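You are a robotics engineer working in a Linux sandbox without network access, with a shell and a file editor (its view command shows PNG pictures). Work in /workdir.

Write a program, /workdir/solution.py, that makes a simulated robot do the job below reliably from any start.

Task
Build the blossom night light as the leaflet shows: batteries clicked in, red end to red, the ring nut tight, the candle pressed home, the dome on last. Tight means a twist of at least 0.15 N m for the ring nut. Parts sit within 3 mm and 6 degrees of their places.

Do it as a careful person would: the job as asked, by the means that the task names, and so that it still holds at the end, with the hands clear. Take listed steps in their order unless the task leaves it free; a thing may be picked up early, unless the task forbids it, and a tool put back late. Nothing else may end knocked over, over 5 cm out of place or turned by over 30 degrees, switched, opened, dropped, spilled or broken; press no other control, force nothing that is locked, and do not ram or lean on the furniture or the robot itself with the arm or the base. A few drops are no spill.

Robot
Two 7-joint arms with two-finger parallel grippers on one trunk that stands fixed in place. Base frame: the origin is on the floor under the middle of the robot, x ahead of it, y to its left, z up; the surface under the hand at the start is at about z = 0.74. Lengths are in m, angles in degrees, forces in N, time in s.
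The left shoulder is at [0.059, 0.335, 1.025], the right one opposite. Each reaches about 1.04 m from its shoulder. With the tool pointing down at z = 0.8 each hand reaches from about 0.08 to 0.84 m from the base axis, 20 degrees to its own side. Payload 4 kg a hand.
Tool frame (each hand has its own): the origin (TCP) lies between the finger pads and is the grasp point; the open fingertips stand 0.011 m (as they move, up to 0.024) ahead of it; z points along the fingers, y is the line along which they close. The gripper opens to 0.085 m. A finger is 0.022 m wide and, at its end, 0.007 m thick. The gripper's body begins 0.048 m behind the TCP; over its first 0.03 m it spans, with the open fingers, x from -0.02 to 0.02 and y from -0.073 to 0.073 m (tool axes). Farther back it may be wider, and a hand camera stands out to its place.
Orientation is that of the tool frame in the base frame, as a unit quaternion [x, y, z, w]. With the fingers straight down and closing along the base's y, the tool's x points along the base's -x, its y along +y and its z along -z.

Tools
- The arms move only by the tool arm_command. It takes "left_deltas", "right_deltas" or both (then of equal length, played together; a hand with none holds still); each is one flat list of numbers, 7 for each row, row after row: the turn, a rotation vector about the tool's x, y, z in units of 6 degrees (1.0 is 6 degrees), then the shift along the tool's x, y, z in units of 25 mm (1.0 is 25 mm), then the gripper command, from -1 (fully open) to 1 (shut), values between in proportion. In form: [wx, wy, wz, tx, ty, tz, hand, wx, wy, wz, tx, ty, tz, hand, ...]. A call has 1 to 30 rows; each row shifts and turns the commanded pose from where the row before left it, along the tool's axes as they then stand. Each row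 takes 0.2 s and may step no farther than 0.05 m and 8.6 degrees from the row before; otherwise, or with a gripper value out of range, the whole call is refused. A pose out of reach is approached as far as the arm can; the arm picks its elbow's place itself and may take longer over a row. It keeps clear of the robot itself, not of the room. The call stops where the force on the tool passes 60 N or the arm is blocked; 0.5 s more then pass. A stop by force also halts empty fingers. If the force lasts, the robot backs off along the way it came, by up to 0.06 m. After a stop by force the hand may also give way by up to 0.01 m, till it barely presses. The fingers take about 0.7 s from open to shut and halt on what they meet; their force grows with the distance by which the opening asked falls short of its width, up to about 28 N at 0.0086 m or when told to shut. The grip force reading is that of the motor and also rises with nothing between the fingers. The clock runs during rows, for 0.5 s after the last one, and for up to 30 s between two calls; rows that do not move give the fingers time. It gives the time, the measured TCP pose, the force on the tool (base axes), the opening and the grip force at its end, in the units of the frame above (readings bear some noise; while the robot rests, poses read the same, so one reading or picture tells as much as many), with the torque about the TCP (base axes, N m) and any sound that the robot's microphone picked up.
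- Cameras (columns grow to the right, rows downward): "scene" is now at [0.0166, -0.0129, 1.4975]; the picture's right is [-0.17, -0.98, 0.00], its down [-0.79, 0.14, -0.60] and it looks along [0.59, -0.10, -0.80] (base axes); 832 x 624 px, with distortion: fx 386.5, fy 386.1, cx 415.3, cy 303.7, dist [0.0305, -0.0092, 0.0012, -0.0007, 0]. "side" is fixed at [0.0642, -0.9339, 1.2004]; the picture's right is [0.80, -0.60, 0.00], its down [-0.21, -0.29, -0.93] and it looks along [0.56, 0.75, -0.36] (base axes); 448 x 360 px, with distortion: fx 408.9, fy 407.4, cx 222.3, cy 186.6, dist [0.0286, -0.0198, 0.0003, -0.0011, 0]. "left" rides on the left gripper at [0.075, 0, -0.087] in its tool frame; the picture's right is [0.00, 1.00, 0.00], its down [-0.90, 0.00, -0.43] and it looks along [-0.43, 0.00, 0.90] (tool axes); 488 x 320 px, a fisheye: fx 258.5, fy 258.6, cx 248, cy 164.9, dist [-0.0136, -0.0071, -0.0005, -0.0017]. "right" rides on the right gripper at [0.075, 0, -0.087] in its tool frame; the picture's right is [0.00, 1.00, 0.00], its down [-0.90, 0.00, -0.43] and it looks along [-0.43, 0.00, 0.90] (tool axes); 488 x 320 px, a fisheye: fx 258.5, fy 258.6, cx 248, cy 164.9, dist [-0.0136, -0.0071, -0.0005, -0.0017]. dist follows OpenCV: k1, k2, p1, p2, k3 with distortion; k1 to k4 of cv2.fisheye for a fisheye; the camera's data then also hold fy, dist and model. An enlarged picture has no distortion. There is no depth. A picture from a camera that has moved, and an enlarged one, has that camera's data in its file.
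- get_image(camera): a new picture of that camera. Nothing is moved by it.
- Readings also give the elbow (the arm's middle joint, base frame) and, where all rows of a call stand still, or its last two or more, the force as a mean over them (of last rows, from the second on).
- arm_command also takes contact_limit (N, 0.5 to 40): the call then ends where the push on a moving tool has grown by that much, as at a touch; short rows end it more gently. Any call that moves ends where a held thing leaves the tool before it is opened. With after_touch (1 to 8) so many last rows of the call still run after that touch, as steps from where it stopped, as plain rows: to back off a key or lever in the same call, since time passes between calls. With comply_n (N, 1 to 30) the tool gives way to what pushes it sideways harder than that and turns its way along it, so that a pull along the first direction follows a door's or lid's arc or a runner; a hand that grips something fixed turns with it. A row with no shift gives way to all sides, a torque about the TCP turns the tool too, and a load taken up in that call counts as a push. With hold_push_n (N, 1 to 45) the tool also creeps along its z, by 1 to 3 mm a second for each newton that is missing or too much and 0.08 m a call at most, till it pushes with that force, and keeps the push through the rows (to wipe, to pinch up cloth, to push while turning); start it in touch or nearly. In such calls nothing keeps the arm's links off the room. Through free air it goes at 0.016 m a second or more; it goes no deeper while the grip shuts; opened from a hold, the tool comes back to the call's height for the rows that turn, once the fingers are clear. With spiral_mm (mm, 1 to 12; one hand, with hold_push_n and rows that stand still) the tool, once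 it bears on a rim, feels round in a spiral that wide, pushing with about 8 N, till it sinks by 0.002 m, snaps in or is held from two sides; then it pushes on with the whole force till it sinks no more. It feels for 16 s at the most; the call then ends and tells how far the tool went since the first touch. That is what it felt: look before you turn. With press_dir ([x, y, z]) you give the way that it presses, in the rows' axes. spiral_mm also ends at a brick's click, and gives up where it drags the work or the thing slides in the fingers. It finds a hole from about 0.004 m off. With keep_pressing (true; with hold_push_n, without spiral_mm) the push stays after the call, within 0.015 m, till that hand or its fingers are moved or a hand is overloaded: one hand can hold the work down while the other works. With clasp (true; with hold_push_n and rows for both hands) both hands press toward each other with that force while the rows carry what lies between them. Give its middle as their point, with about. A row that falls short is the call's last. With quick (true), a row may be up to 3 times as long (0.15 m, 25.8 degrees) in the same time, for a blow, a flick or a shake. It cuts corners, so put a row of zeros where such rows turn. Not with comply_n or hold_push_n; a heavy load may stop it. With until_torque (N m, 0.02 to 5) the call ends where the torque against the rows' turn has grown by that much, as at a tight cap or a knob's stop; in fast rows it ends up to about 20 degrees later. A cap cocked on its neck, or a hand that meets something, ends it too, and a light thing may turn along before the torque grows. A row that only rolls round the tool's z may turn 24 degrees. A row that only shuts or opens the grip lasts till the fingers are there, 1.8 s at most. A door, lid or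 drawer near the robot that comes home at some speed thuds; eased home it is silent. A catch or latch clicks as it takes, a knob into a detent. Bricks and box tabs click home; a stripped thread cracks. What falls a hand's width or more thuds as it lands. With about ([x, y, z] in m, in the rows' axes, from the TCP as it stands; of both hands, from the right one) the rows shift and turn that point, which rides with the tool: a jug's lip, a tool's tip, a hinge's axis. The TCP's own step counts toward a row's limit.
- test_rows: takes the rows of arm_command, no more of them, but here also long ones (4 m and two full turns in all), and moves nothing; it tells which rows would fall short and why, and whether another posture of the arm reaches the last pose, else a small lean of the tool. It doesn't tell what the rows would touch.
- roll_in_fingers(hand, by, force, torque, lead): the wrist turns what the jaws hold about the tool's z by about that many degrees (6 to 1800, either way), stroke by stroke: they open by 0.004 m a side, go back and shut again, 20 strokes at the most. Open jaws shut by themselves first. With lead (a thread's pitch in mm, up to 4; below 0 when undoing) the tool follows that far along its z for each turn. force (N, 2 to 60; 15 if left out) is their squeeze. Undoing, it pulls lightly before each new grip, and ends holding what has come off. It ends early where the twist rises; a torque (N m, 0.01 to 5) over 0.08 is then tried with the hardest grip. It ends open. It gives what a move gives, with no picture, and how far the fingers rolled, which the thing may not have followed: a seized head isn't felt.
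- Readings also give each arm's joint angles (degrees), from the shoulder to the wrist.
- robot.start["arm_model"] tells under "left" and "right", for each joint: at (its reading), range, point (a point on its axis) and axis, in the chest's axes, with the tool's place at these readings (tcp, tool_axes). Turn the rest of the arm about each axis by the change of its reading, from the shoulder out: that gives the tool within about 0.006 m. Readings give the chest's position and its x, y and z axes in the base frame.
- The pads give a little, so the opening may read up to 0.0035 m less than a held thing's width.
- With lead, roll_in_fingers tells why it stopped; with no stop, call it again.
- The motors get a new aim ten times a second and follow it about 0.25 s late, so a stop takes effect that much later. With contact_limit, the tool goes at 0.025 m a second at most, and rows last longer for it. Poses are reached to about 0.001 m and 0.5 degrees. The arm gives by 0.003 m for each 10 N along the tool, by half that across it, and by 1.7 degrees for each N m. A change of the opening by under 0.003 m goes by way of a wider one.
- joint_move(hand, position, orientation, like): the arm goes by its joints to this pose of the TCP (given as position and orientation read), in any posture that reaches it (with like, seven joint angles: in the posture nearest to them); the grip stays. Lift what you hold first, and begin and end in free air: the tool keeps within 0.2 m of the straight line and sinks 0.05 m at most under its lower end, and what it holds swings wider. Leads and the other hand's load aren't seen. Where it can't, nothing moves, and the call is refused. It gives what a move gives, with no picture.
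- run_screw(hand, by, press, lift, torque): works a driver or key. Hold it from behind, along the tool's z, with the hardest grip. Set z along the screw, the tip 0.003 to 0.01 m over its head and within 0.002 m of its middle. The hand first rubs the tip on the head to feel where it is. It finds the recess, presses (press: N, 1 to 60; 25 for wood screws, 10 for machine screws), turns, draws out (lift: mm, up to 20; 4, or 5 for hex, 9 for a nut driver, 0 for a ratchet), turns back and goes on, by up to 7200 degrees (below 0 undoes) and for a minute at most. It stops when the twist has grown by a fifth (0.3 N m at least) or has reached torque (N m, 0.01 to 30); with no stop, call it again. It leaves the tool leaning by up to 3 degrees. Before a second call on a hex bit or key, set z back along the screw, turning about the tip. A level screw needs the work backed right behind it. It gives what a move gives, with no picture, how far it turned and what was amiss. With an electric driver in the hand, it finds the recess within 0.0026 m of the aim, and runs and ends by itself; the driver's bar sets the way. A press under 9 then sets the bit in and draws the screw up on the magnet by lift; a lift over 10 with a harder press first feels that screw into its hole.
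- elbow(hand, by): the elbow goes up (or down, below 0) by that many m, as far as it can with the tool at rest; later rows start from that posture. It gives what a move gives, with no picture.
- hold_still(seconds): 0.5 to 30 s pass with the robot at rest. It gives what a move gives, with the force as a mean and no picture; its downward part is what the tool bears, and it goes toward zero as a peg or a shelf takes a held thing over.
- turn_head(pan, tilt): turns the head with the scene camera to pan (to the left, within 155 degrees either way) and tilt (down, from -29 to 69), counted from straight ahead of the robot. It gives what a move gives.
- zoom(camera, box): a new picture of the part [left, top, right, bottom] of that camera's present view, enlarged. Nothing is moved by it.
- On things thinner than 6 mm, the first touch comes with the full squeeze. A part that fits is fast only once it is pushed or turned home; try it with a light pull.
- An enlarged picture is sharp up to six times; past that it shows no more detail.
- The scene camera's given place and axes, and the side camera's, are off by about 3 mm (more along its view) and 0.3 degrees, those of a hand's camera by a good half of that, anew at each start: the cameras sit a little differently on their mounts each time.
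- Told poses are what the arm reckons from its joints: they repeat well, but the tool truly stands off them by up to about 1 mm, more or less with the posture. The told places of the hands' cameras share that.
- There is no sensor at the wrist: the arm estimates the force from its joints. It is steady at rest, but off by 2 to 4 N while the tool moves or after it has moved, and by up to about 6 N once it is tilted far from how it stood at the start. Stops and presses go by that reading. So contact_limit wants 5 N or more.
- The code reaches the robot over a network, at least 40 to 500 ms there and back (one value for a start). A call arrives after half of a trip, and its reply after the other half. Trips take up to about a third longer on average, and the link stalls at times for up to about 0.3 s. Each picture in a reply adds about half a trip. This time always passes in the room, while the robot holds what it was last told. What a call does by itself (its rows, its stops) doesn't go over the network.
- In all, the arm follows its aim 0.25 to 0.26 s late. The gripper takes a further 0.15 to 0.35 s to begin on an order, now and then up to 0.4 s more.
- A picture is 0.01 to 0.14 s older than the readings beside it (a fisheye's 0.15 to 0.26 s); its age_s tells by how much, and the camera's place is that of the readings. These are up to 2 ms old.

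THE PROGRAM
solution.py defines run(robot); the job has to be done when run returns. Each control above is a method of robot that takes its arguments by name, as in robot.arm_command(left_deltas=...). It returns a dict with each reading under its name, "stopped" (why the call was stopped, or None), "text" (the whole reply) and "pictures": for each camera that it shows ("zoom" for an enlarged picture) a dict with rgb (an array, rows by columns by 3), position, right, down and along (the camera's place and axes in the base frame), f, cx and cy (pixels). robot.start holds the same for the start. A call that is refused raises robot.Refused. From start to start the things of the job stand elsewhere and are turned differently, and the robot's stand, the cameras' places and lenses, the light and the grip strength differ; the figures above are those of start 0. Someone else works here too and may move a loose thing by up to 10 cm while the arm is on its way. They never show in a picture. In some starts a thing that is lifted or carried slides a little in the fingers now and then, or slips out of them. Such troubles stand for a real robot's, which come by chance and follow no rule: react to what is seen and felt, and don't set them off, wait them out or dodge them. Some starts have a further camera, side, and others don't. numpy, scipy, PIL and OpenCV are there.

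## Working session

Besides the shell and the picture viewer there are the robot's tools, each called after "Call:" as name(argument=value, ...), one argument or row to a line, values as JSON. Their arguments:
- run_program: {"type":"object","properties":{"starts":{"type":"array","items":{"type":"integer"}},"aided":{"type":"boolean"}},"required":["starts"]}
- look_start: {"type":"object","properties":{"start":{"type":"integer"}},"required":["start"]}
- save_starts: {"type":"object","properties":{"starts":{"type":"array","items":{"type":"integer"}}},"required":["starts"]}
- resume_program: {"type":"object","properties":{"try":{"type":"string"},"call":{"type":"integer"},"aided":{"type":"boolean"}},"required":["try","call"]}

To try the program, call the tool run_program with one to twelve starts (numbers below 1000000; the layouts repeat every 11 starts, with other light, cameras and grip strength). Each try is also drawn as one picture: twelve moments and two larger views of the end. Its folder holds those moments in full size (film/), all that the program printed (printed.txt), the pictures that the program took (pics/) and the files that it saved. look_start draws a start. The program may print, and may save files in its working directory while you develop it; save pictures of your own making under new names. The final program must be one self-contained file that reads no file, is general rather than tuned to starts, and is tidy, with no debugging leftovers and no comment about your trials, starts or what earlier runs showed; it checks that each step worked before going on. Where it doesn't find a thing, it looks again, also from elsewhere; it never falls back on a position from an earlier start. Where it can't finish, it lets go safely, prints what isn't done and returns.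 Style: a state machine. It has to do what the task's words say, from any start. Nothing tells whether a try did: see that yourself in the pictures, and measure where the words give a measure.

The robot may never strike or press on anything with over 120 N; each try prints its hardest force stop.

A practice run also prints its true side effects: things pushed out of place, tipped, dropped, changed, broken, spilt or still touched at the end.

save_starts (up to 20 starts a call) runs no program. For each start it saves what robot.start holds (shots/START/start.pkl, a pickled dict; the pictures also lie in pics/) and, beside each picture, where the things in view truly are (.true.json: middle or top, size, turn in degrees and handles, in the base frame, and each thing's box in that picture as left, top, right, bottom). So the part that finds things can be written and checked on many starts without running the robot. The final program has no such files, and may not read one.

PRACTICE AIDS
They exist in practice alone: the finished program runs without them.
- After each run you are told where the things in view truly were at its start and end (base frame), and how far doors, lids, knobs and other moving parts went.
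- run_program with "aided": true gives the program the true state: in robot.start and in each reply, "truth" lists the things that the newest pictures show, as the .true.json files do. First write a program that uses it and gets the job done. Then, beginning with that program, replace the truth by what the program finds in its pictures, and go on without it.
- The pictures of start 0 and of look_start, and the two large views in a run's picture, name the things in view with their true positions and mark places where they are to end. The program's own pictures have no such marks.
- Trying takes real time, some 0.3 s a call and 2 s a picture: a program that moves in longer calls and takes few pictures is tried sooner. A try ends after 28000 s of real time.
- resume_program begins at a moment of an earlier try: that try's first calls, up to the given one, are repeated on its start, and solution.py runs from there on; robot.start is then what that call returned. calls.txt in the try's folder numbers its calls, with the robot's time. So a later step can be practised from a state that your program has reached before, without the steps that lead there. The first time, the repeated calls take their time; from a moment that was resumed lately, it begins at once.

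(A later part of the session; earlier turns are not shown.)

```bash
cd /workdir && cat src/d_find.py src/e_room.py
```

```text
# ---------------------------------------------------------------------------------------------- finding things

@dataclass(eq=False)
class Thing:
    kind: str
    pose: Pose
    score: float = 1.0

    @property
    def lying(self):
        return self.pose.tilt > 30

    @property
    def middle(self):
        return self.pose(Z * MARKS[self.kind].height) if self.kind in MARKS else self.pose.p


@dataclass
class Mark:
    """The patch of colour that gives a loose part away, and how the part lies when it is on its side."""
    colour: str
    least: float
    height: float
    lean: float = 0.0


MARKS = {
    'pink': Mark('pink', 150, 46 * MM, 70), 'yellow': Mark('gold', 150, 46 * MM, 70),
    'nut': Mark('gold', 150, 6 * MM), 'battery': Mark('red', 50, 17 * MM, 90),
    'leaf': Mark('green', 150, 28 * MM, 74), 'candle': Mark('flame', 25, 72 * MM, 90),
}
WANTED = {'pink': 2, 'yellow': 2, 'nut': 1, 'battery': 2, 'leaf': 4, 'candle': 1}


def support_height(point, fixtures):
    """Height of the surface under a point."""
    for kind, half, top in (('rack', (118, 56), RACK_TOP), ('rest', (115, 37.5), REST_TOP)):
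        if kind in fixtures and np.all(np.abs(fixtures[kind].inverse()(point)[:2]) < vec(*half) * MM):
            return TABLE + top
    if 'deck' in fixtures and norm(flat(point - fixtures['deck'].p)) < 75 * MM:
        return fixtures['deck'].p[2] + DECK_TOP
    if 'base' in fixtures and norm(flat(point - fixtures['base'].p)) < 90 * MM:
        return TABLE + (RIM_TOP if norm(flat(point - fixtures['base'].p)) > 61 * MM else 14 * MM)
    return TABLE


def guesses(kind, view, pixel, fixtures):
    """Poses in which a loose part would show its mark at a pixel."""
    mark = MARKS[kind]
    points = np.vstack([points for _, points in SHAPES[kind]])
    spins = (0, 30, 60, 90) if kind == 'leaf' else (0,)
    rotations = [] if kind == 'battery' else [turn(Z, spin) for spin in spins]
    if mark.lean:
        rotations += [turn(Z, a) @ turn(Y, mark.lean) @ turn(Z, spin) for a in range(0, 360, 20) for spin in spins[::2]]
    floors = {support_height(view.at_height(pixel, TABLE + h * MM), fixtures) for h in range(0, 100, 8)}
    for rotation, floor in itertools.product(rotations, floors):
        height = floor - (points @ rotation.T)[:, 2].min()
        if rotation[2, 2] > 0.99 and kind == 'candle':
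            height = TABLE + SOCKET_FLOOR
        elif rotation[2, 2] > 0.99 and kind in PICKS and floor >= TABLE + RACK_TOP:
            height -= PICK_DEPTH
        centre = rotation @ Z * mark.height
        place = view.at_height(pixel, height + centre[2]) - centre
        if len(floors) == 1 or any(support_height(place + d * 8 * MM, fixtures) == floor for d in (X, -X, Y, -Y)):
            yield Pose(place, rotation)


def resting_freedoms(kind, pose):
    if pose.tilt > 30:
        return sliding(yaw=30) + (turns(pose.axis * 60) if kind == 'leaf' else [])
    return sliding(yaw=60 if kind == 'leaf' else 0)


def identify(kind, views, overhead, pixel, fixtures):
    """The best reading of the patch of colour at a pixel of an overhead map as a part of this kind."""
    poses = list(guesses(kind, overhead, pixel, fixtures))
    if not poses:
        return Thing(kind, Pose(np.zeros(3)), 0)
    wide = [Match(kind, view, poses[0], margin=45 * MM) for view in views]
    poses.sort(key=lambda pose: -sum(match.score(pose) for match in wide))
    found = []
    for pose in [pose for pose in poses if pose.tilt < 30][:2] + [pose for pose in poses if pose.tilt > 30][:2]:
        matches = [Match(kind, view, pose, pixels=64) for view in views]
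        pivot = pose(Z * MARKS[kind].height)
        found.append(Thing(kind, *fit(matches, pose, resting_freedoms(kind, pose), pivot, (3, 2, 1, 1))))
        if found[-1].score > 0.8:
            break
    return max(found, key=lambda thing: thing.score - 0.05 * thing.lying)


def find_loose(view, fixtures, table, known=()):
    """The loose parts in an overhead map, besides the known things."""
    found = []
    skip = view.outline([piece for thing in known for piece in pieces_of(thing.kind, thing.pose)], 3) | ~table
    for kinds in (('pink',), ('candle',), ('yellow', 'nut'), ('battery',), ('leaf',)):
        mark = MARKS[kinds[0]]
        for _ in range(2):
            fresh = []
            for pixel in view.blobs(mark.colour, mark.least, 6000, skip):
                thing = max((identify(kind, [view], view, pixel, fixtures) for kind in kinds), key=lambda t: t.score)
                if thing.score > 0.42 and is_free_standing(thing, fixtures) and all(
                        norm(thing.middle - other.middle) > 12 * MM for other in found + fresh):
                    fresh.append(thing)
            found += fresh
            skip |= view.outline([piece for thing in fresh for piece in pieces_of(thing.kind, thing.pose)], 3)
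            if not fresh:
                break
    return sorted(found, key=lambda thing: -thing.score)


def measure_loose(thing, views, fixtures):
    """A part's pose from close views of where it was last seen, or None."""
    mark = MARKS[thing.kind]
    overhead = views[-1].overhead(thing.middle, (0.06, 0.06), 0.4 * MM)
    pixels = sorted(overhead.blobs(mark.colour, mark.least, 9000), key=lambda p: norm(p - np.array(overhead.size) / 2))
    found = [identify(thing.kind, views, overhead, pixel, fixtures) for pixel in pixels[:3]]
    found = [t for t in found if t.score > 0.4 and is_free_standing(t, fixtures)]
    if not found:
        return None
    best = max(found, key=lambda t: t.score - 6 * norm(t.middle - thing.middle))
    matches = [Match(best.kind, view, best.pose, 8 * MM, 128) for view in views]
    freedoms = resting_freedoms(best.kind, best.pose)
    resting = Thing(best.kind, *fit(matches, best.pose, freedoms, best.middle, (3, 2, 1, 1, 1)))
    freedoms += shifts(Z * 5 * MM) + turns(X * 8, Y * 8)
    propped = Thing(best.kind, *fit(matches, resting.pose, freedoms, best.middle, (3, 2, 1, 1, 1)))
    return propped if propped.score > resting.score + (0.03 if best.lying and best.kind in PICKS else 0.1) else resting


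def is_free_standing(thing, fixtures):
    """False for what is only printed on the leaflet or is a fitting of the base."""
    if 'leaflet' in fixtures:
        x, y, _ = fixtures['leaflet'].inverse()(thing.pose.p)
        if x > 8 * MM and abs(y) < 210 * MM:
            return False
    return True


def table_area(view):
    """The pixels of an overhead map that show the table and what stands on it."""
    grey = cv2.morphologyEx((view.mask('grey') > 0.5).astype(np.uint8), cv2.MORPH_OPEN, np.ones((9, 9)))
    contours, _ = cv2.findContours(grey, cv2.RETR_EXTERNAL, cv2.CHAIN_APPROX_SIMPLE)
    area = np.zeros_like(grey)
    cv2.fillConvexPoly(area, cv2.convexHull(max(contours, key=cv2.contourArea)), 1)
    return area > 0


def find_leaflet(view, table):
    paper = cv2.morphologyEx((blur(view.mask('paper'), 2) > 0.6).astype(np.uint8) * table, cv2.MORPH_OPEN,
                             np.ones((13, 13)))
    contours, _ = cv2.findContours(paper, cv2.RETR_EXTERNAL, cv2.CHAIN_APPROX_NONE)
    if not contours or cv2.contourArea(cv2.convexHull(max(contours, key=cv2.contourArea))) < 20000:
        return None
    edge = np.array([view.at_height(pixel, TABLE) for pixel in max(contours, key=cv2.contourArea)[::5, 0]])
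    front = edge[edge[:, 0] < edge[:, 0].min() + 50 * MM]
    pose = upright(vec(np.median(front[:, 0]), (front[:, 1].min() + front[:, 1].max()) / 2, TABLE))
    return fit([Match('leaflet', view, pose, pixels=200)], pose, sliding(50 * MM, 20))[0]


def find_boards(view, table):
    boards = {}
    for pixel in view.blobs('pine', 8000, 60000, ~table):
        _, labels = cv2.connectedComponents((view.mask('pine') > 0.5).astype(np.uint8))
        rows, columns = np.nonzero(labels)
        label = labels[rows, columns][np.argmin(np.hypot(columns - pixel[0], rows - pixel[1]))]
        corners = cv2.boxPoints(cv2.minAreaRect(np.argwhere(labels == label)[:, ::-1].astype(np.float32)))
        corners = np.array([view.at_height(corner, TABLE + REST_TOP) for corner in corners])
        short, long = sorted((corners[1] - corners[0], corners[2] - corners[1]), key=norm)
        kind = 'rack' if norm(short) > 100 * MM else 'rest'
        pose = upright(level(corners.mean(0), TABLE), wrap(heading(long) - 90, 180) + 90)
        pose, score = fit([Match(kind, view, pose, 20 * MM, 128)], pose, sliding(yaw=10))
        if score > 0.6:
            boards.setdefault(kind, pose)
    return boards


def find_disc(kind, colour, view, table, height, least=0.55):
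    """The base's rim or the deck, with its foot at a height."""
    for pixel in view.blobs(colour, 6000, 60000, ~table):
        pose = upright(level(view.at_height(pixel, height + SHAPES[kind][0][1][:, 2].max()), height))
        pose, score = fit([Match(kind, view, pose, 25 * MM, 128)], pose, sliding(30 * MM))
        if score > least:
            return pose
    return None


def find_deck(view, table):
    pose = find_disc('deck', 'lime', view, table, TABLE)
    return pose and read_marks('deck', [view], pose, 180)[0]


def read_marks(kind, views, pose, spread, hidden=()):
    """The pose of the open base, the deck or the rack from its small marks, given its middle and its yaw within a
    spread. Returns the pose and the fit's score."""
    marks = kind if kind == 'base' else kind + ' marks'
    matches = [Match(marks, view, pose, 15 * MM, 200, hidden) for view in views]
    starts = [pose.turned(turn(Z, a)) for a in np.arange(-spread, spread + 1, 5)]
    pose = min(starts, key=lambda start: sum(norm(match.misfit(start, 3)) for match in matches))
    if kind == 'deck':
        matches += [Match(kind, view, pose, 15 * MM, 200, hidden) for view in views]
    return fit(matches, pose, sliding(yaw=20), sigmas=(5, 3, 2, 1, 1))


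def hole_pixels(view, holes):
    """Which of the holes show as clean dark spots near where they are expected, and the pixels of their middles."""
    found = {}
    for i, hole in enumerate(holes):
        if view.shows(hole, 12):
            spot = view.overhead(hole, (9 * MM, 9 * MM), 0.2 * MM)
            value = blur(spot.rgb.max(2), 1)
            rim = np.median(np.concatenate([value[0], value[-1], value[:, 0], value[:, -1]]))
            count, _, stats, centres = cv2.connectedComponentsWithStats((value < 0.68 * rim).astype(np.uint8))
            round_ones = [k for k in range(1, count) if 22 <= stats[k, 2:4].min() and stats[k, 2:4].max() <= 35
                          and stats[k, 4] > 0.68 * stats[k, 2] * stats[k, 3]]
            if len(round_ones) == 1 and not spot.outline(view.hidden).any():
                found[i] = view.project(spot.at_height(centres[round_ones[0]], hole[2]))
    return list(found), np.array(list(found.values())).reshape(-1, 2)


def find_dome(view, table):
    found = []
    for pixel in view.blobs('walnut', 400, 4000):
        pose = upright(level(view.at_height(pixel, TABLE + 143 * MM), TABLE))
        if table[tuple(np.clip(view.project(pose.p).astype(int), 0, np.array(view.size) - 1)[::-1])]:
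            pose, score = fit([Match('dome', view, pose, pixels=200)], pose, sliding())
            ring = view.project(pose(lathe((2, 80), sides=60))).astype(np.float32)
            tinted = cv2.dilate(view.mask('gold') + view.mask('cream') + view.mask('pine'), np.ones((7, 7)))
            share = np.mean(cv2.remap(tinted * (view.mask('grey') + blur(view.mask('grey'), 12) > 0.4), ring[:, :1], ring[:, 1:], cv2.INTER_LINEAR) > 0.5)
            found.append((share + score, pose))
    score, pose = max(found, key=lambda entry: entry[0], default=(0, None))
    return pose if score > 0.6 else None


# --------------------------------------------------------------------------------------------------- clearance

FINGER_WIDTH = 22 * MM
AMPLE = 30 * MM


def tip(opening):
    """How far the fingertips stand ahead of the tool's origin."""
    return 0.0243 - 0.0571 + np.sqrt(0.0571 ** 2 - max(0.0, opening / 2 - 0.006) ** 2)


def tool_rotation(facing, pitch=0.0):
    """Fingers down with the camera on the side of a heading; a positive pitch tips them away from that side."""
    return turn(Z, facing) @ np.diag([1.0, -1.0, -1.0]) @ turn(Y, -pitch)


def finger_sections(opening):
    """Cross-sections (half width, inner y, outer y, z) of one finger and its links from the tip back."""
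    pad, end = opening / 2, tip(opening)
    knuckle = -0.063 - 0.28 * opening
    return [(0.011, pad, pad + 0.0075, end), (0.011, pad, pad + 0.013, end - 0.036),
            (0.0135, pad, pad + 0.027, end - 0.0445), (0.0135, pad, pad + 0.0315, end - 0.051),
            (0.0135, 0.02, 0.061 + 0.12 * opening, knuckle)]


def finger_pieces(opening):
    """Convex pieces, in the tool frame, of what the hand hides from its own camera."""
    sections = [[vec(sx * half, y, z) for sx in (-1, 1) for y in (inner, outer)]
                for half, inner, outer, z in finger_sections(opening)]
    link = [vec(x, y, z) for x in (-0.02, 0.02) for y, z in (
        (opening / 2, tip(opening) - 0.04), (opening / 2 + 0.015, tip(opening) - 0.04), (0.007, -0.07), (0.02, -0.07))]
    pieces = [np.array(a + b) for a, b in zip(sections, sections[1:])] + [np.array(link)]
    return [piece * vec(1, side, 1) for piece in pieces for side in (-1, 1)]


@functools.lru_cache(maxsize=None)
def outside(opening):
    """Points on the outside of the hand and the wrist in the tool frame."""
    points = []
    sections = np.array(finger_sections(opening))
    for a, b in zip(sections, sections[1:]):
        for half, inner, outer, z in np.linspace(a, b, 5):
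            points += [(x, y, z) for x in np.linspace(-half, half, 4) for y in (inner, (inner + outer) / 2, outer)]
    for y, z in np.linspace((opening / 2 + 0.008, tip(opening) - 0.04), (0.013, -0.075), 5):
        points += [(x, y + dy, z) for x in (-0.02, 0.02) for dy in (-0.006, 0.006)]
    points = np.vstack([points, np.array(points) * vec(1, -1, 1)])
    body = lathe((-62, 20), (-78, 34), (-100, 39), (-125, 39), *[(-z, 47) for z in range(150, 380, 30)])
    boxes = [block((56, 75, 94), (-15, 0, 15), (-106, -87, -68)), block((-62, -45), (-20, 0, 20), (-150, -110)),
             block((55, 85), (-50, -17, 17, 50), (-200, -160))]
    return np.vstack([points, body, *boxes])


class Room:
    """What stands on the table, as upright rings and boxes, and how far points are from it."""

    def __init__(self, things):
        self.rings, self.boxes = [], []
        for thing in things:
            self.add(thing.kind, thing.pose)
        self.rings = np.array(self.rings).reshape(-1, 5)

    def ring(self, point, outer, top, inner=-1000):
        self.rings.append([point[0], point[1], inner * MM, outer * MM, point[2] + top * MM])

    def add(self, kind, pose):
        boxes = {'rack': ((0, 0, 18), (118, 56), 0), 'rest': ((0, 0, 6), (115, 37.5), 0),
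                 'leaflet': ((95, 0, 140), (100, 215), 1.4)}
        if kind in boxes:
            middle, half, slope = boxes[kind]
            self.boxes.append((Pose(pose(vec(*middle) * MM), pose.R).inverse(), vec(*half) * MM, slope))
        if kind == 'rest':
            self.ring(pose(X * 90 * MM), 11, 20)
            for peg in block((-35, -17, 17, 35), (-18, 18), (0,)):
                self.ring(pose(peg), 3, 10)
        elif kind == 'base':
            self.ring(pose.p, 90, 30, inner=61)
            self.ring(pose.p, 9, 64)
            self.ring(pose(KEY), 3, 43)
        elif kind == 'dome':
            for outer, top in ((81, 85), (72, 112), (50, 131), (14, 155)):
                self.ring(pose.p, outer, top)
        elif kind == 'deck':
            self.ring(pose.p, 75, 10)
            self.ring(pose.p, 16, 22)
        elif kind == 'nut':
            self.ring(pose.p, 16, 11)
        elif kind in BEADS:
            for height, radius in BEADS[kind]:
                self.ring(pose(Z * height * MM), radius, radius * np.sin(np.radians(pose.tilt)))

    def clearance(self, points):
        """The least distance, up to AMPLE, from the points to what stands on the table; negative inside."""
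        least = AMPLE
        for inverse, half, slope in self.boxes:
            x, y, z = inverse(points).T
            beside = np.maximum(np.abs(x) - half[0], np.abs(y) - half[1])
            least = min(least, gap(beside, (z - slope * x) / np.hypot(1, slope)))
        low, high = points.min(0), points.max(0)
        apart = np.maximum(low[:2] - self.rings[:, :2], self.rings[:, :2] - high[:2]).max(1) - self.rings[:, 3]
        x, y, inner, outer, top = self.rings[np.maximum(apart, low[2] - self.rings[:, 4]) < least].T
        if len(top):
            points = points[points[:, 2] < top.max() + AMPLE]
            radius = np.sqrt((points[:, :1] - x) ** 2 + (points[:, 1:2] - y) ** 2)
            least = min(least, gap(np.maximum(radius - outer, inner - radius), points[:, 2:] - top))
        return least


def gap(beside, above):
    outer = np.maximum(beside, 0) ** 2 + np.maximum(above, 0) ** 2
    return float(np.sqrt(outer.min()) + min(np.maximum(beside, above).min(), 0))


# Slender parts as (height, radius) pairs in mm along their axes.
BEADS = {
    'leaf': ((3, 4), (13, 6), (24, 6), (34, 11), (44, 15.5)),
    'pink': ((3, 4), (13, 6), (24, 4), (36, 8), (50, 20.5)),
    'yellow': ((3, 4), (13, 6), (24, 4), (36, 8), (50, 20.5)),
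    'battery': ((-19, 8), (-6, 8), (6, 8), (19, 8)),
    'candle': ((6, 6), (20, 11), (34, 11), (48, 11), (62, 11), (74, 5), (85, 5)),
}
```

```bash
cd /workdir && cat src/f_robot.py src/g_plan.py
```

```text
# -------------------------------------------------------------------------------------------- arms and cameras

class Hitch(Exception):
    """A step did not go as planned."""


class Camera:
    """One camera with its colour balance and the correction of its place on its mount."""

    def __init__(self, robot, name, picture, mount=lambda: Pose(np.zeros(3)), hides=list):
        self.robot, self.name, self.mount, self.hides = robot, name, mount, hides
        self.fisheye = picture.get('model') == 'fisheye'
        self.error = Pose(np.zeros(3))
        self.nominal = View(picture['rgb'], mount().inverse() @ self.told(picture), picture['f'],
                            [picture['cx'], picture['cy']])
        self.balance = np.ones(3, np.float32)
        self.balance_on_table(picture)

    @staticmethod
    def told(picture):
        axes = np.column_stack([picture[axis] for axis in ('right', 'down', 'along')])
        return Pose(np.array(picture['position'], float), Rotation.from_matrix(axes).as_matrix())

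    def balance_on_table(self, picture):
        """The table is the largest area of one pale tint in the part of the picture where it can be."""
        rgb = blur(np.asarray(picture['rgb'], np.float32), 2) + 1
        spots = vec(*itertools.product(np.linspace(0.3, 0.85, 50), np.linspace(-0.45, 0.4, 70), [TABLE]))
        pixels = self.pixels(spots).astype(int)
        pixels = pixels[np.all((pixels >= 0) & (pixels < rgb.shape[1::-1]), axis=1)]
        samples = rgb[pixels[:, 1], pixels[:, 0]]
        samples = samples[(samples.min(1) > 55) & (samples.max(1) < 245)]
        tints = samples / samples[:, 1:2]
        tints = tints[np.abs(tints - 1).max(1) < 0.25]
        support = [np.sum(np.abs(tints - tint).max(1) < 0.012) for tint in tints[::10]]
        if support:
            commonest = tints[::10][np.argmax(support)]
            self.balance = tints[np.abs(tints - commonest).max(1) < 0.02].mean(0).astype(np.float32)

    def pixels(self, points):
        """About where points are in the camera's whole picture."""
        local = (self.mount() @ self.nominal.pose).inverse()(points)
        off_axis = np.maximum(np.hypot(local[..., :1], local[..., 1:2]), 1e-9)
        angle = np.arctan2(off_axis, local[..., 2:])
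        spread = angle if self.fisheye else np.tan(np.minimum(angle, 1.5))
        return self.nominal.centre + self.nominal.focal * spread * local[..., :2] / off_axis

    def look(self, point, radius):
        """An enlarged picture of the surroundings of a point."""
        width, height = self.nominal.size
        half = self.nominal.focal * np.arctan2(radius, norm(point - (self.mount() @ self.nominal.pose).p))
        half = np.minimum(vec(half * (1 if self.fisheye else width / height), half), (width / 2, height / 2))
        middle = np.clip(self.pixels(point), half, (width, height) - half)
        box = [int(edge) for edge in (*(middle - half), *(middle + half))]
        picture = self.robot.zoom(camera=self.name, box=box)['pictures']['zoom']
        rgb = np.maximum(picture['rgb'], 1).astype(np.float32) / 255 / self.balance
        view = View(rgb, self.told(picture), picture['f'], [picture['cx'], picture['cy']])
        view.mount, view.told, view.hidden = self.mount(), view.pose, self.hides()
        view.pose = self.corrected(view, self.error)
        return view

    def corrected(self, view, error):
        frame = view.mount @ self.nominal.pose
        return frame @ error @ frame.inverse() @ view.told

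    def calibrate(self, sightings, target=None):
        """Finds the mount's error from (view, points, pixels) triples. With a target, the points are in its frame
        and its place on the table is found as well and returned."""
        def unpack(values):
            error = Pose(values[:3] * 2 * MM, cv2.Rodrigues(np.radians(values[3:6] * 0.25))[0])
            place = target.turned(turn(Z, values[8])) + flat(values[6:8] * 5 * MM) if target else Pose(np.zeros(3))
            return error, place

        def misfit(values):
            error, place = unpack(values)
            errors = [values]
            for view, points, pixels in sightings:
                view.pose = self.corrected(view, error)
                scale = norm(place(points).mean(0) - view.pose.p) / view.focal / (0.3 * MM)
                errors.append((view.project(place(points)) - pixels).ravel() * scale)
            return np.concatenate(errors)

        values = optimize.least_squares(misfit, np.zeros(9), loss='soft_l1').x
        if np.median(np.abs(misfit(values)[9:])) > 4 or np.abs(values[:6]).max() > 8:
            raise Hitch(f'the pictures of the {self.name} camera do not agree')
        self.error, place = unpack(values)
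        return place


class Arm:
    """One arm: where it can go, and moving it there."""

    ROLL_LIMIT = 150

    def __init__(self, robot, name, readings):
        self.robot, self.name, self.readings = robot, name, readings
        self.side = 1 if name == 'left' else -1
        model = robot.start['arm_model'][name]
        joints = np.array(model['point'])
        self.shoulder = robot.start['chest position'] + joints[1] @ np.array(robot.start['chest axes'])
        self.upper, self.fore = norm(joints[3] - joints[1]), norm(joints[5] - joints[3])
        self.hand = norm(model['tcp'] - joints[5])
        self.asked = 0.085
        self.held = None
        self.sounds = ''
        picture = robot.start.get('pictures', {}).get(name) or robot.get_image(camera=name)['pictures'][name]
        self.camera = Camera(robot, name, picture, lambda: self.pose, lambda: self.fingers)

    @property
    def pose(self):
        return Pose(np.array(self.readings[self.name + '_position']),
                    Rotation.from_quat(self.readings[self.name + '_orientation']).as_matrix())

    @property
    def opening(self):
        return self.readings[self.name + '_opening']

    @property
    def roll(self):
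        return self.side * self.readings[self.name + '_joint angles'][6]

    @property
    def fingers(self):
        return [self.pose(piece) for piece in finger_pieces(self.opening + (2 * MM if self.held else 0))]

    def slack(self, pose):
        """How much farther the wrist could be from the shoulder."""
        return self.upper + self.fore - norm(pose.p - pose.axis * self.hand - self.shoulder)

    def forearm(self, pose):
        span = pose.p - pose.axis * self.hand - self.shoulder
        length = min(norm(span), self.upper + self.fore - MM)
        along = (self.upper ** 2 - self.fore ** 2 + length ** 2) / (2 * length)
        outward = turn(span, -20 * self.side) @ unit(cross(cross(span, Z), span))
        return unit(unit(span) * (length - along) - outward * np.sqrt(max(self.upper ** 2 - along ** 2, 0)))

    def roll_at(self, pose):
        """About the angle of the last joint at a pose, counted about the tool's z."""
        return wrap(90 - heading(cross(pose.axis, self.forearm(pose)) @ pose.R))

    def comfort(self, pose):
        """A cost for standing at a pose, or None where the arm cannot."""
        slack = self.slack(pose)
        if not 6 * MM < slack < 0.45:
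            return None
        forearm, roll = self.forearm(pose), abs(self.roll_at(pose))
        bent_down = cross(forearm, pose.axis) @ cross(Z, forearm) > 0
        if roll > self.ROLL_LIMIT or not bent_down or not 28 < between(forearm, pose.axis) < 110:
            return None
        return max(0, 1 - slack / 0.025) + max(0, roll - 120) / 40

    def pulled_in(self, pose):
        """The pose, drawn level toward the shoulder as far as needed to reach it."""
        for _ in range(60):
            if self.slack(pose) > 8 * MM:
                break
            pose = pose + unit(flat(self.shoulder - pose.p + pose.axis * self.hand)) * 5 * MM
        return pose

    def command(self, poses, **options):
        """Moves the tool through poses, one row each. Returns why it stopped early, or None."""
        grip = float(np.clip(1 - 2 * self.asked / 0.085, -1, 1))
        steps = [a.inverse() @ b for a, b in zip([self.pose] + poses, poses)]
        rows = [[*np.degrees(cv2.Rodrigues(step.R)[0].ravel()) / 6, *step.p / 0.025, grip] for step in steps]
        self.sounds = ''
        for first in range(0, len(rows), 30):
            deltas = {self.name + '_deltas': [float(value) for row in rows[first:first + 30] for value in row]}
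            reply = self.robot.arm_command(**deltas, **options)
            self.readings.update(reply)
            self.sounds += ' '.join(line for line in reply['text'].split('\n') if 'heard' in line)
            if self.held and self.opening < self.held.width - 8 * MM:
                raise Hitch(f'the {self.held.kind} left the fingers')
            if reply['stopped'] or 'out of reach' in reply['text']:
                return reply['stopped'] or 'out of reach'
        return None

    def line(self, start, end, step):
        """Rows along a straight line."""
        spin = cv2.Rodrigues(end.R @ start.R.T)[0].ravel()
        count = max(1, int(np.ceil(max(norm(end.p - start.p) / step, np.degrees(norm(spin)) / 8))))
        return [start.turned(cv2.Rodrigues(spin * k)[0]) + (end.p - start.p) * k
                for k in np.arange(1, count + 1) / count]

    def rolling(self, start, angle, step=23.0, advance=0.0):
        """Rows that roll the tool about its own z."""
        count = int(np.ceil(abs(angle) / step))
        return [start.turned(turn(start.axis, angle * k)) + start.axis * advance * k
                for k in np.arange(1, count + 1) / max(count, 1)]

    def sweep(self, start, end, step):
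        """Rows from one pose to another that roll the way round which the last joint allows."""
        def base(k):
            return start.turned(turn(cross(start.axis, end.axis) + 1e-9, k * lean)) + (end.p - start.p) * k

        lean = between(start.axis, end.axis)
        drift = np.unwrap(np.radians([self.roll_at(base(k)) for k in np.linspace(0, 1, 8)]))
        arrival = self.roll + np.degrees(drift[-1] - drift[0])
        spin = heading(end.R[:, 0] @ base(1).R)
        spin += 360 * round((self.roll_at(end) - arrival - spin) / 360)
        count = max(1, int(np.ceil(max(norm(end.p - start.p) / step, lean / 6))))
        during = np.clip(spin, *vec(-1, 1) * count * np.sqrt(8.2 ** 2 - (lean / count) ** 2))
        before = spin - during if abs(self.roll) > abs(self.roll_at(end)) else 0
        rows = self.rolling(start, before)
        rows += [base(k).turned(turn(base(k).axis, before + during * k)) for k in np.arange(1, count + 1) / count]
        return rows + self.rolling(rows[-1], spin - during - before)

    def travel(self, target, room):
        """Goes to a pose over the top of whatever is in the way."""
        start = self.pose
        points = np.vstack([outside(round(opening, 3)) for opening in {max(self.asked, self.opening), self.opening}])
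        if self.held:
            points = np.vstack([points] + pieces_of(self.held.kind, self.held.pose))
        wanted = 8 * MM + min(0.25 * norm(flat(target.p - start.p)), 17 * MM)
        for height in np.arange(max(start.p[2], target.p[2]), 1.25, 0.015):
            rise, fall = (self.pulled_in(Pose(level(pose.p, height), pose.R)) for pose in (start, target))
            route = self.sweep(rise, fall, 0.035 if self.held else 0.048)
            if all(room.clearance(pose(points)) > wanted for pose in [rise] + route):
                break
        else:
            raise Hitch('no free way for the hand')
        rows = self.line(start, rise, 0.025) + [rise] if norm(rise.p - start.p) > 2 * MM else []
        rows += route
        if norm(fall.p - target.p) > 2 * MM:
            rows += [fall] + self.line(fall, target, 0.025)
        stopped = self.command(rows)
        if not stopped and (norm(self.pose.p - target.p) > 2.5 * MM or between(self.pose.R[:, 0], target.R[:, 0]) > 2):
            stopped = self.command(self.line(self.pose, target, 0.02))
        if stopped or norm(self.pose.p - target.p) > 4 * MM:
            raise Hitch(f'the {self.name} arm did not get where it was sent ({stopped})')

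    def move(self, target, step=0.02, **options):
        return self.command(self.line(self.pose, target, step), **options)

    def shift(self, offset, step=0.02, **options):
        return self.move(self.pose + offset, step, **options)

    def lift(self, height):
        """Goes straight up, gently at first, and inward only where the reach demands it."""
        clear = self.pose + Z * min(height, 0.02)
        rows = self.line(self.pose, clear, 0.007)
        if height > 0.02:
            rows += self.line(clear, self.pulled_in(self.pose + Z * height), 0.02)
        if self.command(rows):
            raise Hitch(f'the {self.name} hand could not rise')

    def grip(self, opening):
        self.asked = opening
        self.command([self.pose])

    def release(self, extra=7 * MM):
        self.held = None
        self.grip(min(self.opening + extra, 0.085))

    def press(self, force, spiral=0):
        """Pushes straight down, feeling round for a hole if a spiral's width is given."""
        options = {'spiral_mm': spiral} if spiral else {}
        self.command([self.pose] * (2 if spiral else 8), hold_push_n=force, press_dir=[float(v) for v in -Z @ self.pose.R], **options)


# ---------------------------------------------------------------------------------------------------- planning

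# Where along its axis a part is gripped, its width there, and how far the fingertips may reach past that point (mm).
GRIPS = {
    'leaf': (42, 29, (12,)), 'pink': (49, 40, (12, 6)), 'yellow': (49, 40, (12, 6)), 'candle': (52, 21, (10,)),
    'battery': (0, 14, (4,)), 'nut': (7, 31.5, (4,)), 'deck': (17, 32, (5,)), 'dome': (145, 27, (11,)),
}
PITCHES = (0, 8, -8, 16, -16, 24, -24, 32, -32, 40, -40)


@dataclass
class Grasp:
    """A part in the fingers: its pose and the gripped point in the tool frame, its width and the opening before."""
    kind: str
    pose: Pose
    point: np.ndarray
    width: float
    opening: float


@dataclass(eq=False)
class Place:
    """Where a part may go: a pose on the lamp, on the rack or in the room, whether any turn about the vertical will
    do, how far the tool may lean there and over what height it has to come straight down."""
    frame: str
    pose: Pose
    any_turn: bool
    lean: float
    drop: float = 0.035
    cost: float = 0.0
    slot: object = None


@dataclass
class Plan:
    """Who takes a part with which tool pose, and the tool pose at its place, in that place's frame."""
    cost: float
    arm: Arm
    take: Pose
    grasp: Grasp
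    place: Place
    put: Pose


def grasps(thing, pitch, floor):
    """(cost, tool pose, grasp) for each way of gripping a part with the tool at a pitch."""
    height, width, depths = GRIPS[thing.kind]
    pose, along = thing.pose, heading(thing.pose.axis)
    if not thing.lying:
        pose = pose.turned(swing(pose.axis, Z), pose(Z * height * MM))
        ways = [(0, facing, pose, height, width, 14) for facing in range(0, 360, 15)]
    else:
        ways = [(0, along + side, pose, height, width, spare) for side in (0, 180) for spare in (14, 8)]
    if thing.kind == 'battery':
        ways += [(1.5, along + side + skew, pose.turned(turn(Z, skew)), 0, width, 14 + 0.4 * abs(skew))
                 for side in (0, 180) for skew in (-30, -15, 15, 30)]
        ways += [(3, along + side, pose, 0, 50, 14) for side in (90, 270)]
    elif thing.lying and thing.kind in PICKS:
        ways += [(6, along + side, pose, 12, 12, 10) for side in (0, 180)]
    corner = FINGER_WIDTH / 2 * abs(np.sin(np.radians(pitch)))
    for (cost, facing, gripped, height, width, spare), depth in itertools.product(ways, depths):
        point = gripped(Z * height * MM)
        rotation = tool_rotation(facing, pitch)
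        reach = min(depth * MM, (point[2] - floor - 1.5 * MM - corner) / np.cos(np.radians(pitch)))
        if reach > -1.5 * MM and reach + corner > 2.5 * MM:
            tool = Pose(point + rotation @ Z * (reach - tip(width * MM)), rotation)
            grasp = Grasp(thing.kind, tool.inverse() @ gripped, tool.inverse()(point), width * MM, (width + spare) * MM)
            yield cost + 0.7 * (depth < depths[0]) + 0.5 * (spare < 14), tool, grasp


def standing_cost(arm, tool, openings, drop, room):
    """What it costs an arm to come down to a tool pose and work its fingers there, or None where it cannot."""
    if arm.slack(tool + Z * drop) < 6 * MM:
        return None
    costs = [arm.comfort(tool), arm.comfort(tool + Z * drop)]
    if None in costs:
        return None
    clear = min(room.clearance(tool(outside(round(opening, 3)))) for opening in openings)
    return None if clear < MM else max(costs) + 3 * max(0, 1 - clear / 0.008) ** 2 + 0.3 * max(0, 1 - clear / 0.03)


def put_poses(place, frame, grasp):
    """Tool poses that bring a gripped part to a place."""
    goal = frame @ place.pose
    tool = goal @ grasp.pose.inverse()
    if grasp.kind == 'battery':
        local = tool.axis @ goal.R
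        plumb = heading(-Z @ goal.R) - heading(local)
        tools = [tool.turned(turn(goal.axis, plumb + roll), goal.p) for roll in (0, 6, -6, 12, -12)]
        return [tool for tool in tools if between(tool.axis, -Z) <= place.lean]
    if between(tool.axis, -Z) > place.lean:
        return []
    if not place.any_turn:
        return [tool]
    step = 7.5 if place.frame == 'lamp' and grasp.kind in PICKS else 15 if place.frame != 'room' else 30
    return [tool.turned(turn(Z, facing - heading(tool.R[:, 1])), goal.p) for facing in np.arange(0, 360, step)]


def plans(thing, places, arms, frames, room, floor, stay=None):
    """The ways to get a part to one of the places that are nearly as good as the best, best first. With stay, the
    takes near that tool pose are preferred."""
    found = []
    for pitch, arm in itertools.product(PITCHES, arms):
        leaning = (pitch / 16) ** 2 + (0.3 if pitch < 0 and thing.kind in PICKS else 0)
        bound = min([plan.cost for plan in found], default=np.inf) + 0.5
        if leaning > bound or (not thing.lying and abs(pitch) > max(place.lean for place in places)):
            continue
        takes = []
        for cost, tool, grasp in grasps(thing, pitch, floor):
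            standing = standing_cost(arm, tool, (grasp.opening, grasp.width), 0.025, room)
            if standing is not None:
                rolling = abs(arm.roll_at(tool) - arm.roll) / (500 if stay is None else 60)
                takes.append((leaning + cost + standing + rolling + (0 if stay is None else
                              between(tool.axis, stay.axis) / 30), tool, grasp))
        tried = set()
        for (cost, tool, grasp), place in itertools.product(sorted(takes, key=lambda take: take[0]), places):
            key = (id(place), *np.round(grasp.pose.p, 3), *np.round(grasp.pose.axis, 2))
            if (place.any_turn and key in tried) or cost + place.cost > bound:
                continue
            if place.frame != 'room' and grasp.width != GRIPS[thing.kind][1] * MM:
                continue
            tried.add(key)
            for put in put_poses(place, frames[place.frame], grasp):
                total = cost + place.cost + (between(put.axis, -Z) / 16) ** 2
                standing = None if total > bound else standing_cost(
                    arm, put, (grasp.width, grasp.width + 5 * MM), place.drop, room)
                if standing is not None:
                    total += standing + abs(arm.roll_at(put) - arm.roll_at(tool)) / 500
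                    found.append(Plan(total, arm, tool, grasp, place, frames[place.frame].inverse() @ put))
                    bound = min(bound, total + 0.5)
    return sorted(found, key=lambda plan: plan.cost)
```

```bash
cd /workdir && cat src/h_bench.py
```

```text
# ------------------------------------------------------------------------------- knowing what is on the table

class Bench:
    """The robot and what it knows of the table: fixtures, loose parts, the lamp and what has been fitted to it."""

    def __init__(self, robot):
        self.robot = robot
        self.readings = dict(robot.start)
        self.arms = [Arm(robot, name, self.readings) for name in ('left', 'right')]
        self.head = None
        self.boards = {}
        self.lamp = None
        self.fitted = {}
        self.loose = []
        self.bare = None

    @property
    def frames(self):
        return {'lamp': self.lamp, 'rack': self.boards.get('rack'), 'room': Pose(np.zeros(3))}

    @property
    def built(self):
        return [Thing(thing.kind, self.lamp @ thing.pose) for thing in self.fitted.values()]

    @property
    def fixtures(self):
        decks = {'deck': thing.pose for thing in self.loose + self.built if thing.kind == 'deck'}
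        return {**self.boards, **decks, 'base': self.lamp}

    def room(self, without=None):
        things = [Thing(kind, pose) for kind, pose in self.boards.items()] + [t for t in self.loose if t is not without]
        if self.lamp:
            things += [Thing('base', self.lamp)] + [thing for thing in self.built if thing.kind != 'battery']
        return Room(things)

    def park(self, arm):
        spot = Pose(vec(0.27, 0.6 * arm.side, 1.05), tool_rotation(40 * arm.side))
        if norm(arm.pose.p - spot.p) > 0.01:
            arm.travel(spot, self.room())

    def go(self, arm, pose, without=None):
        """Moves one arm to a pose once the other is out of its way."""
        self.park(self.arms[arm is self.arms[0]])
        arm.travel(arm.pulled_in(pose), self.room(without))

    def viewpoint(self, arm, point, height, facing=None):
        """A pose from which a hand's camera has a point in the middle of its picture."""
        if facing is None:
            facing = heading(point - arm.shoulder) if abs(arm.roll) > 120 else heading(arm.pose.R[:, 0])
        pose = arm.pulled_in(Pose(point + Z * height, tool_rotation(facing)))
        return pose if arm.comfort(pose) is not None else Pose(pose.p, tool_rotation(heading(point - arm.shoulder)))

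    def nearest_arm(self, point):
        return min(self.arms, key=lambda arm: norm(flat(point - arm.shoulder)))

    # ---- the head camera

    def overview(self):
        """Enlarged pictures of the whole table, with the arms out of the way."""
        for arm in self.arms:
            self.park(arm)
        if self.head is None:
            self.readings.update(self.robot.turn_head(pan=-3, tilt=53))
            self.head = Camera(self.robot, 'scene', self.robot.get_image(camera='scene')['pictures']['scene'])
        return [self.head.look(vec(x, y, TABLE), 0.21) for x in (0.76, 0.4) for y in (0.38, -0.42, -0.02)]

    def survey(self, views=None):
        """Finds everything afresh."""
        overhead = stitched(views or self.overview())
        table = table_area(overhead)
        self.boards = find_boards(overhead, table)
        leaflet = find_leaflet(overhead, table)
        area = table
        if leaflet:
            self.boards['leaflet'] = leaflet
            area = table & ~overhead.outline(pieces_of('leaflet', leaflet))
        self.lamp = self.spot_lamp(overhead, area)
        if self.lamp is None:
            raise Hitch('the base is not to be seen')
        self.loose = []
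        for kind, find in (('deck', find_deck), ('dome', find_dome)):
            pose = None if kind in self.fitted else find(overhead, area if kind == 'deck' else table)
            self.loose += [Thing(kind, pose)] if pose else []
        known = self.loose + self.built + [Thing('base', self.lamp)]
        if 'deck' not in self.fitted:
            known.append(Thing('post', self.lamp))
        known = [thing for thing in known if thing.kind != 'deck' or 'deck' not in self.fitted]
        self.adopt(find_loose(overhead, self.fixtures, table, known))
        self.bare = overhead, cv2.distanceTransform((overhead.mask('grey') * area > 0.5).astype(np.uint8), cv2.DIST_L2, 3)

    def missing(self, kind):
        return WANTED[kind] - sum(thing.kind == kind for thing in self.loose + self.built)

    def adopt(self, found):
        for thing in found:
            if self.missing(thing.kind) > 0 and all(norm(thing.middle - other.middle) > 15 * MM for other in
                                                    self.loose + self.built if other.kind in MARKS):
                self.loose.append(thing)

    def spot_lamp(self, overhead, area):
        """The lamp's pose anywhere in an overhead map, or None."""
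        if 'deck' not in self.fitted:
            rim = find_disc('rim', 'walnut', overhead, area, TABLE)
            return rim and self.read_lamp([overhead], rim, 180)
        deck = find_disc('deck', 'lime', overhead, area, TABLE + RIM_TOP, 0.4)
        return deck and self.read_lamp([overhead], upright(level(deck.p, TABLE), self.lamp.yaw), 180)

    def read_lamp(self, views, pose, spread, hidden=()):
        """The lamp's pose near a given one, or None."""
        hidden = [*hidden, *[piece for slot, thing in self.fitted.items() if slot != 'deck' and thing.kind != 'battery'
                             for piece in hull_of(thing.kind, pose @ thing.pose)]]
        if 'deck' in self.fitted:
            pose, score = read_marks('deck', views, pose + Z * RIM_TOP, spread, hidden)
            return pose + -Z * RIM_TOP if score > 0.5 else None
        hidden += [piece for thing in self.fitted.values() for piece in pieces_of(thing.kind, pose @ thing.pose)]
        pose, score = read_marks('base', views, pose, spread, hidden)
        return pose if score > 0.3 else None

    def glance_at_lamp(self):
        """Checks with the head camera that the lamp still stands where it did."""
        overhead = self.head.look(self.lamp.p + Z * RIM_TOP, 0.2).overhead(self.lamp.p, (0.25, 0.25), MM)
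        area = ~overhead.outline(pieces_of('leaflet', self.boards['leaflet']) if 'leaflet' in self.boards else [])
        seen = self.read_lamp([overhead], self.lamp, 10) or self.spot_lamp(overhead, area)
        if seen and (norm(seen.p - self.lamp.p) > 4 * MM or abs(wrap(seen.yaw - self.lamp.yaw)) > 4):
            self.lamp = seen

    # ---- the hand cameras

    def calibrate(self):
        """Finds how each camera sits on its mount, from the holes of the deck and of the rack."""
        views = self.overview()
        self.survey(views)
        targets = {kind: pose for kind, pose in self.fixtures.items() if kind in HOLES}
        if not targets:
            raise Hitch('neither the deck nor the rack is to be seen')
        measured = {}
        for arm in self.arms:
            kind = min(targets, key=lambda k: norm(targets[k].p - arm.shoulder))
            pose, sightings = targets[kind], []
            for angle in (-110, 0, 110):
                self.go(arm, self.viewpoint(arm, pose.p, 0.15, heading(pose.p - arm.shoulder) + angle))
                view = arm.camera.look(pose.p, 0.13)
                pose = fit([Match(kind, view, pose, 25 * MM, 128)], pose, sliding())[0]
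                pose = read_marks(kind, [view], pose, 5)[0]
                shown, pixels = hole_pixels(view, pose(HOLES[kind]))
                sightings += [(view, HOLES[kind][shown], pixels)] if shown else []
            if len(sightings) < 3:
                raise Hitch(f'the holes of the {kind} are not to be seen')
            measured[kind] = arm.camera.calibrate(sightings, pose)
        views, sightings = self.overview(), []
        for (kind, pose), view in itertools.product(measured.items(), views):
            if view.shows(pose.p):
                shown, pixels = hole_pixels(view, read_marks(kind, [view], targets[kind], 0)[0](HOLES[kind]))
                sightings += [(view, pose(HOLES[kind][shown]), pixels)] if shown else []
        self.head.calibrate(sightings)
        for view in views:
            view.pose = self.head.corrected(view, self.head.error)
        self.survey(views)

    def two_views(self, arm, hover, point, radius):
        """Pictures of a point from a pose and, before that, with the camera rolled round to one side."""
        views = []
        for pose in (hover.turned(turn(hover.axis, -70 if arm.roll_at(hover) > 0 else 70)), hover):
            self.go(arm, pose)
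            views.append(arm.camera.look(point, radius))
        return views

    def measure(self, arm, thing, hover):
        """Updates a loose thing's pose from close by."""
        size = {'deck': 0.12, 'dome': 0.07}.get(thing.kind, 0.06)
        views = self.two_views(arm, hover, thing.pose(Z * GRIPS[thing.kind][0] * MM * 0.8), size)
        if thing.kind == 'deck':
            pose = fit([Match('deck', view, thing.pose, 30 * MM, 128) for view in views], thing.pose, sliding())[0]
            seen = Thing('deck', *read_marks('deck', views, pose, 180))
        elif thing.kind == 'dome':
            matches = [Match('knob', view, thing.pose, 25 * MM, 128) for view in views]
            seen = Thing('dome', *fit(matches, thing.pose, sliding(), sigmas=(10, 6, 3, 2, 1, 1)))
        else:
            seen = measure_loose(thing, views, self.fixtures)
        if seen is None or seen.score < 0.45:
            raise Hitch(f'the {thing.kind} is not where it was')
        thing.pose = seen.pose

    def watch_lamp(self, arm, spread=10):
        """Updates the lamp's pose with a hand's camera from where the hand is. Returns the picture."""
        view = arm.camera.look(self.lamp.p + Z * 0.04, 0.1)
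        load = hull_of(arm.held.kind, arm.pose @ arm.held.pose) if arm.held else []
        seen = self.read_lamp([view], self.lamp, spread, load)
        if seen is None:
            raise Hitch('the lamp is not where it was')
        self.lamp = seen
        return view

    def watch_rack(self, arm, hole):
        view = arm.camera.look(hole, 0.09)
        hidden = [piece for thing in self.loose if thing.kind in MARKS for piece in hull_of(thing.kind, thing.pose)]
        if arm.held:
            hidden += hull_of(arm.held.kind, arm.pose @ arm.held.pose)
        pose, score = read_marks('rack', [view], self.boards['rack'], 0, hidden)
        if score < 0.35:
            raise Hitch('the rack is not where it was')
        self.boards['rack'] = pose
        return view

    def watch_load(self, arm, view=None, lifted=True):
        """Updates the pose of the part in a hand's fingers. Once lifted, it can only have slid down or swung."""
        grasp, tool = arm.held, arm.pose
        pose = tool @ grasp.pose
        view = view or arm.camera.look(tool(grasp.point) - Z * 0.01, 0.12 if grasp.kind in ('deck', 'dome') else 0.045)
        across, closing, _ = tool.R.T
        if lifted:
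            freedoms = shifts(across * 0.4 * MM, closing * 0.4 * MM, Z * 2 * MM) + turns(closing * 3, across * 0.7)
        else:
            freedoms = sliding(1.5 * MM) + turns(closing * 0.5, across * 0.5, Z * 1)
        if grasp.kind in ('leaf', 'deck'):
            freedoms += turns(pose.axis * 20)
        kinds = {'deck': ('deck', 'deck marks')}.get(grasp.kind, (grasp.kind,))
        matches = [Match(kind, view, pose, pixels=200 if grasp.kind in ('deck', 'dome') else 128) for kind in kinds]
        pose, score = fit(matches, pose, freedoms, tool(grasp.point))
        if score > 0.4:
            grasp.pose = tool.inverse() @ pose
        return score > 0.4

    def search(self, kind):
        """Looks for a part from above with the hand cameras, where the head camera cannot see it."""
        for x, y in itertools.product((0.7, 0.45), (-0.35, -0.1, 0.15, 0.35)):
            spot = vec(x, y, TABLE)
            arm = self.nearest_arm(spot)
            self.go(arm, self.viewpoint(arm, spot, 0.27, heading(spot - arm.shoulder)))
            overhead = arm.camera.look(spot, 0.25).overhead(spot, (0.25, 0.25), 0.8 * MM)
            known = self.loose + self.built + [Thing('base', self.lamp), Thing('post', self.lamp)]
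            self.adopt(find_loose(overhead, self.fixtures, table_area(overhead), known))
            if any(thing.kind == kind for thing in self.loose):
                return
        raise Hitch(f'no {kind} is to be seen')
```

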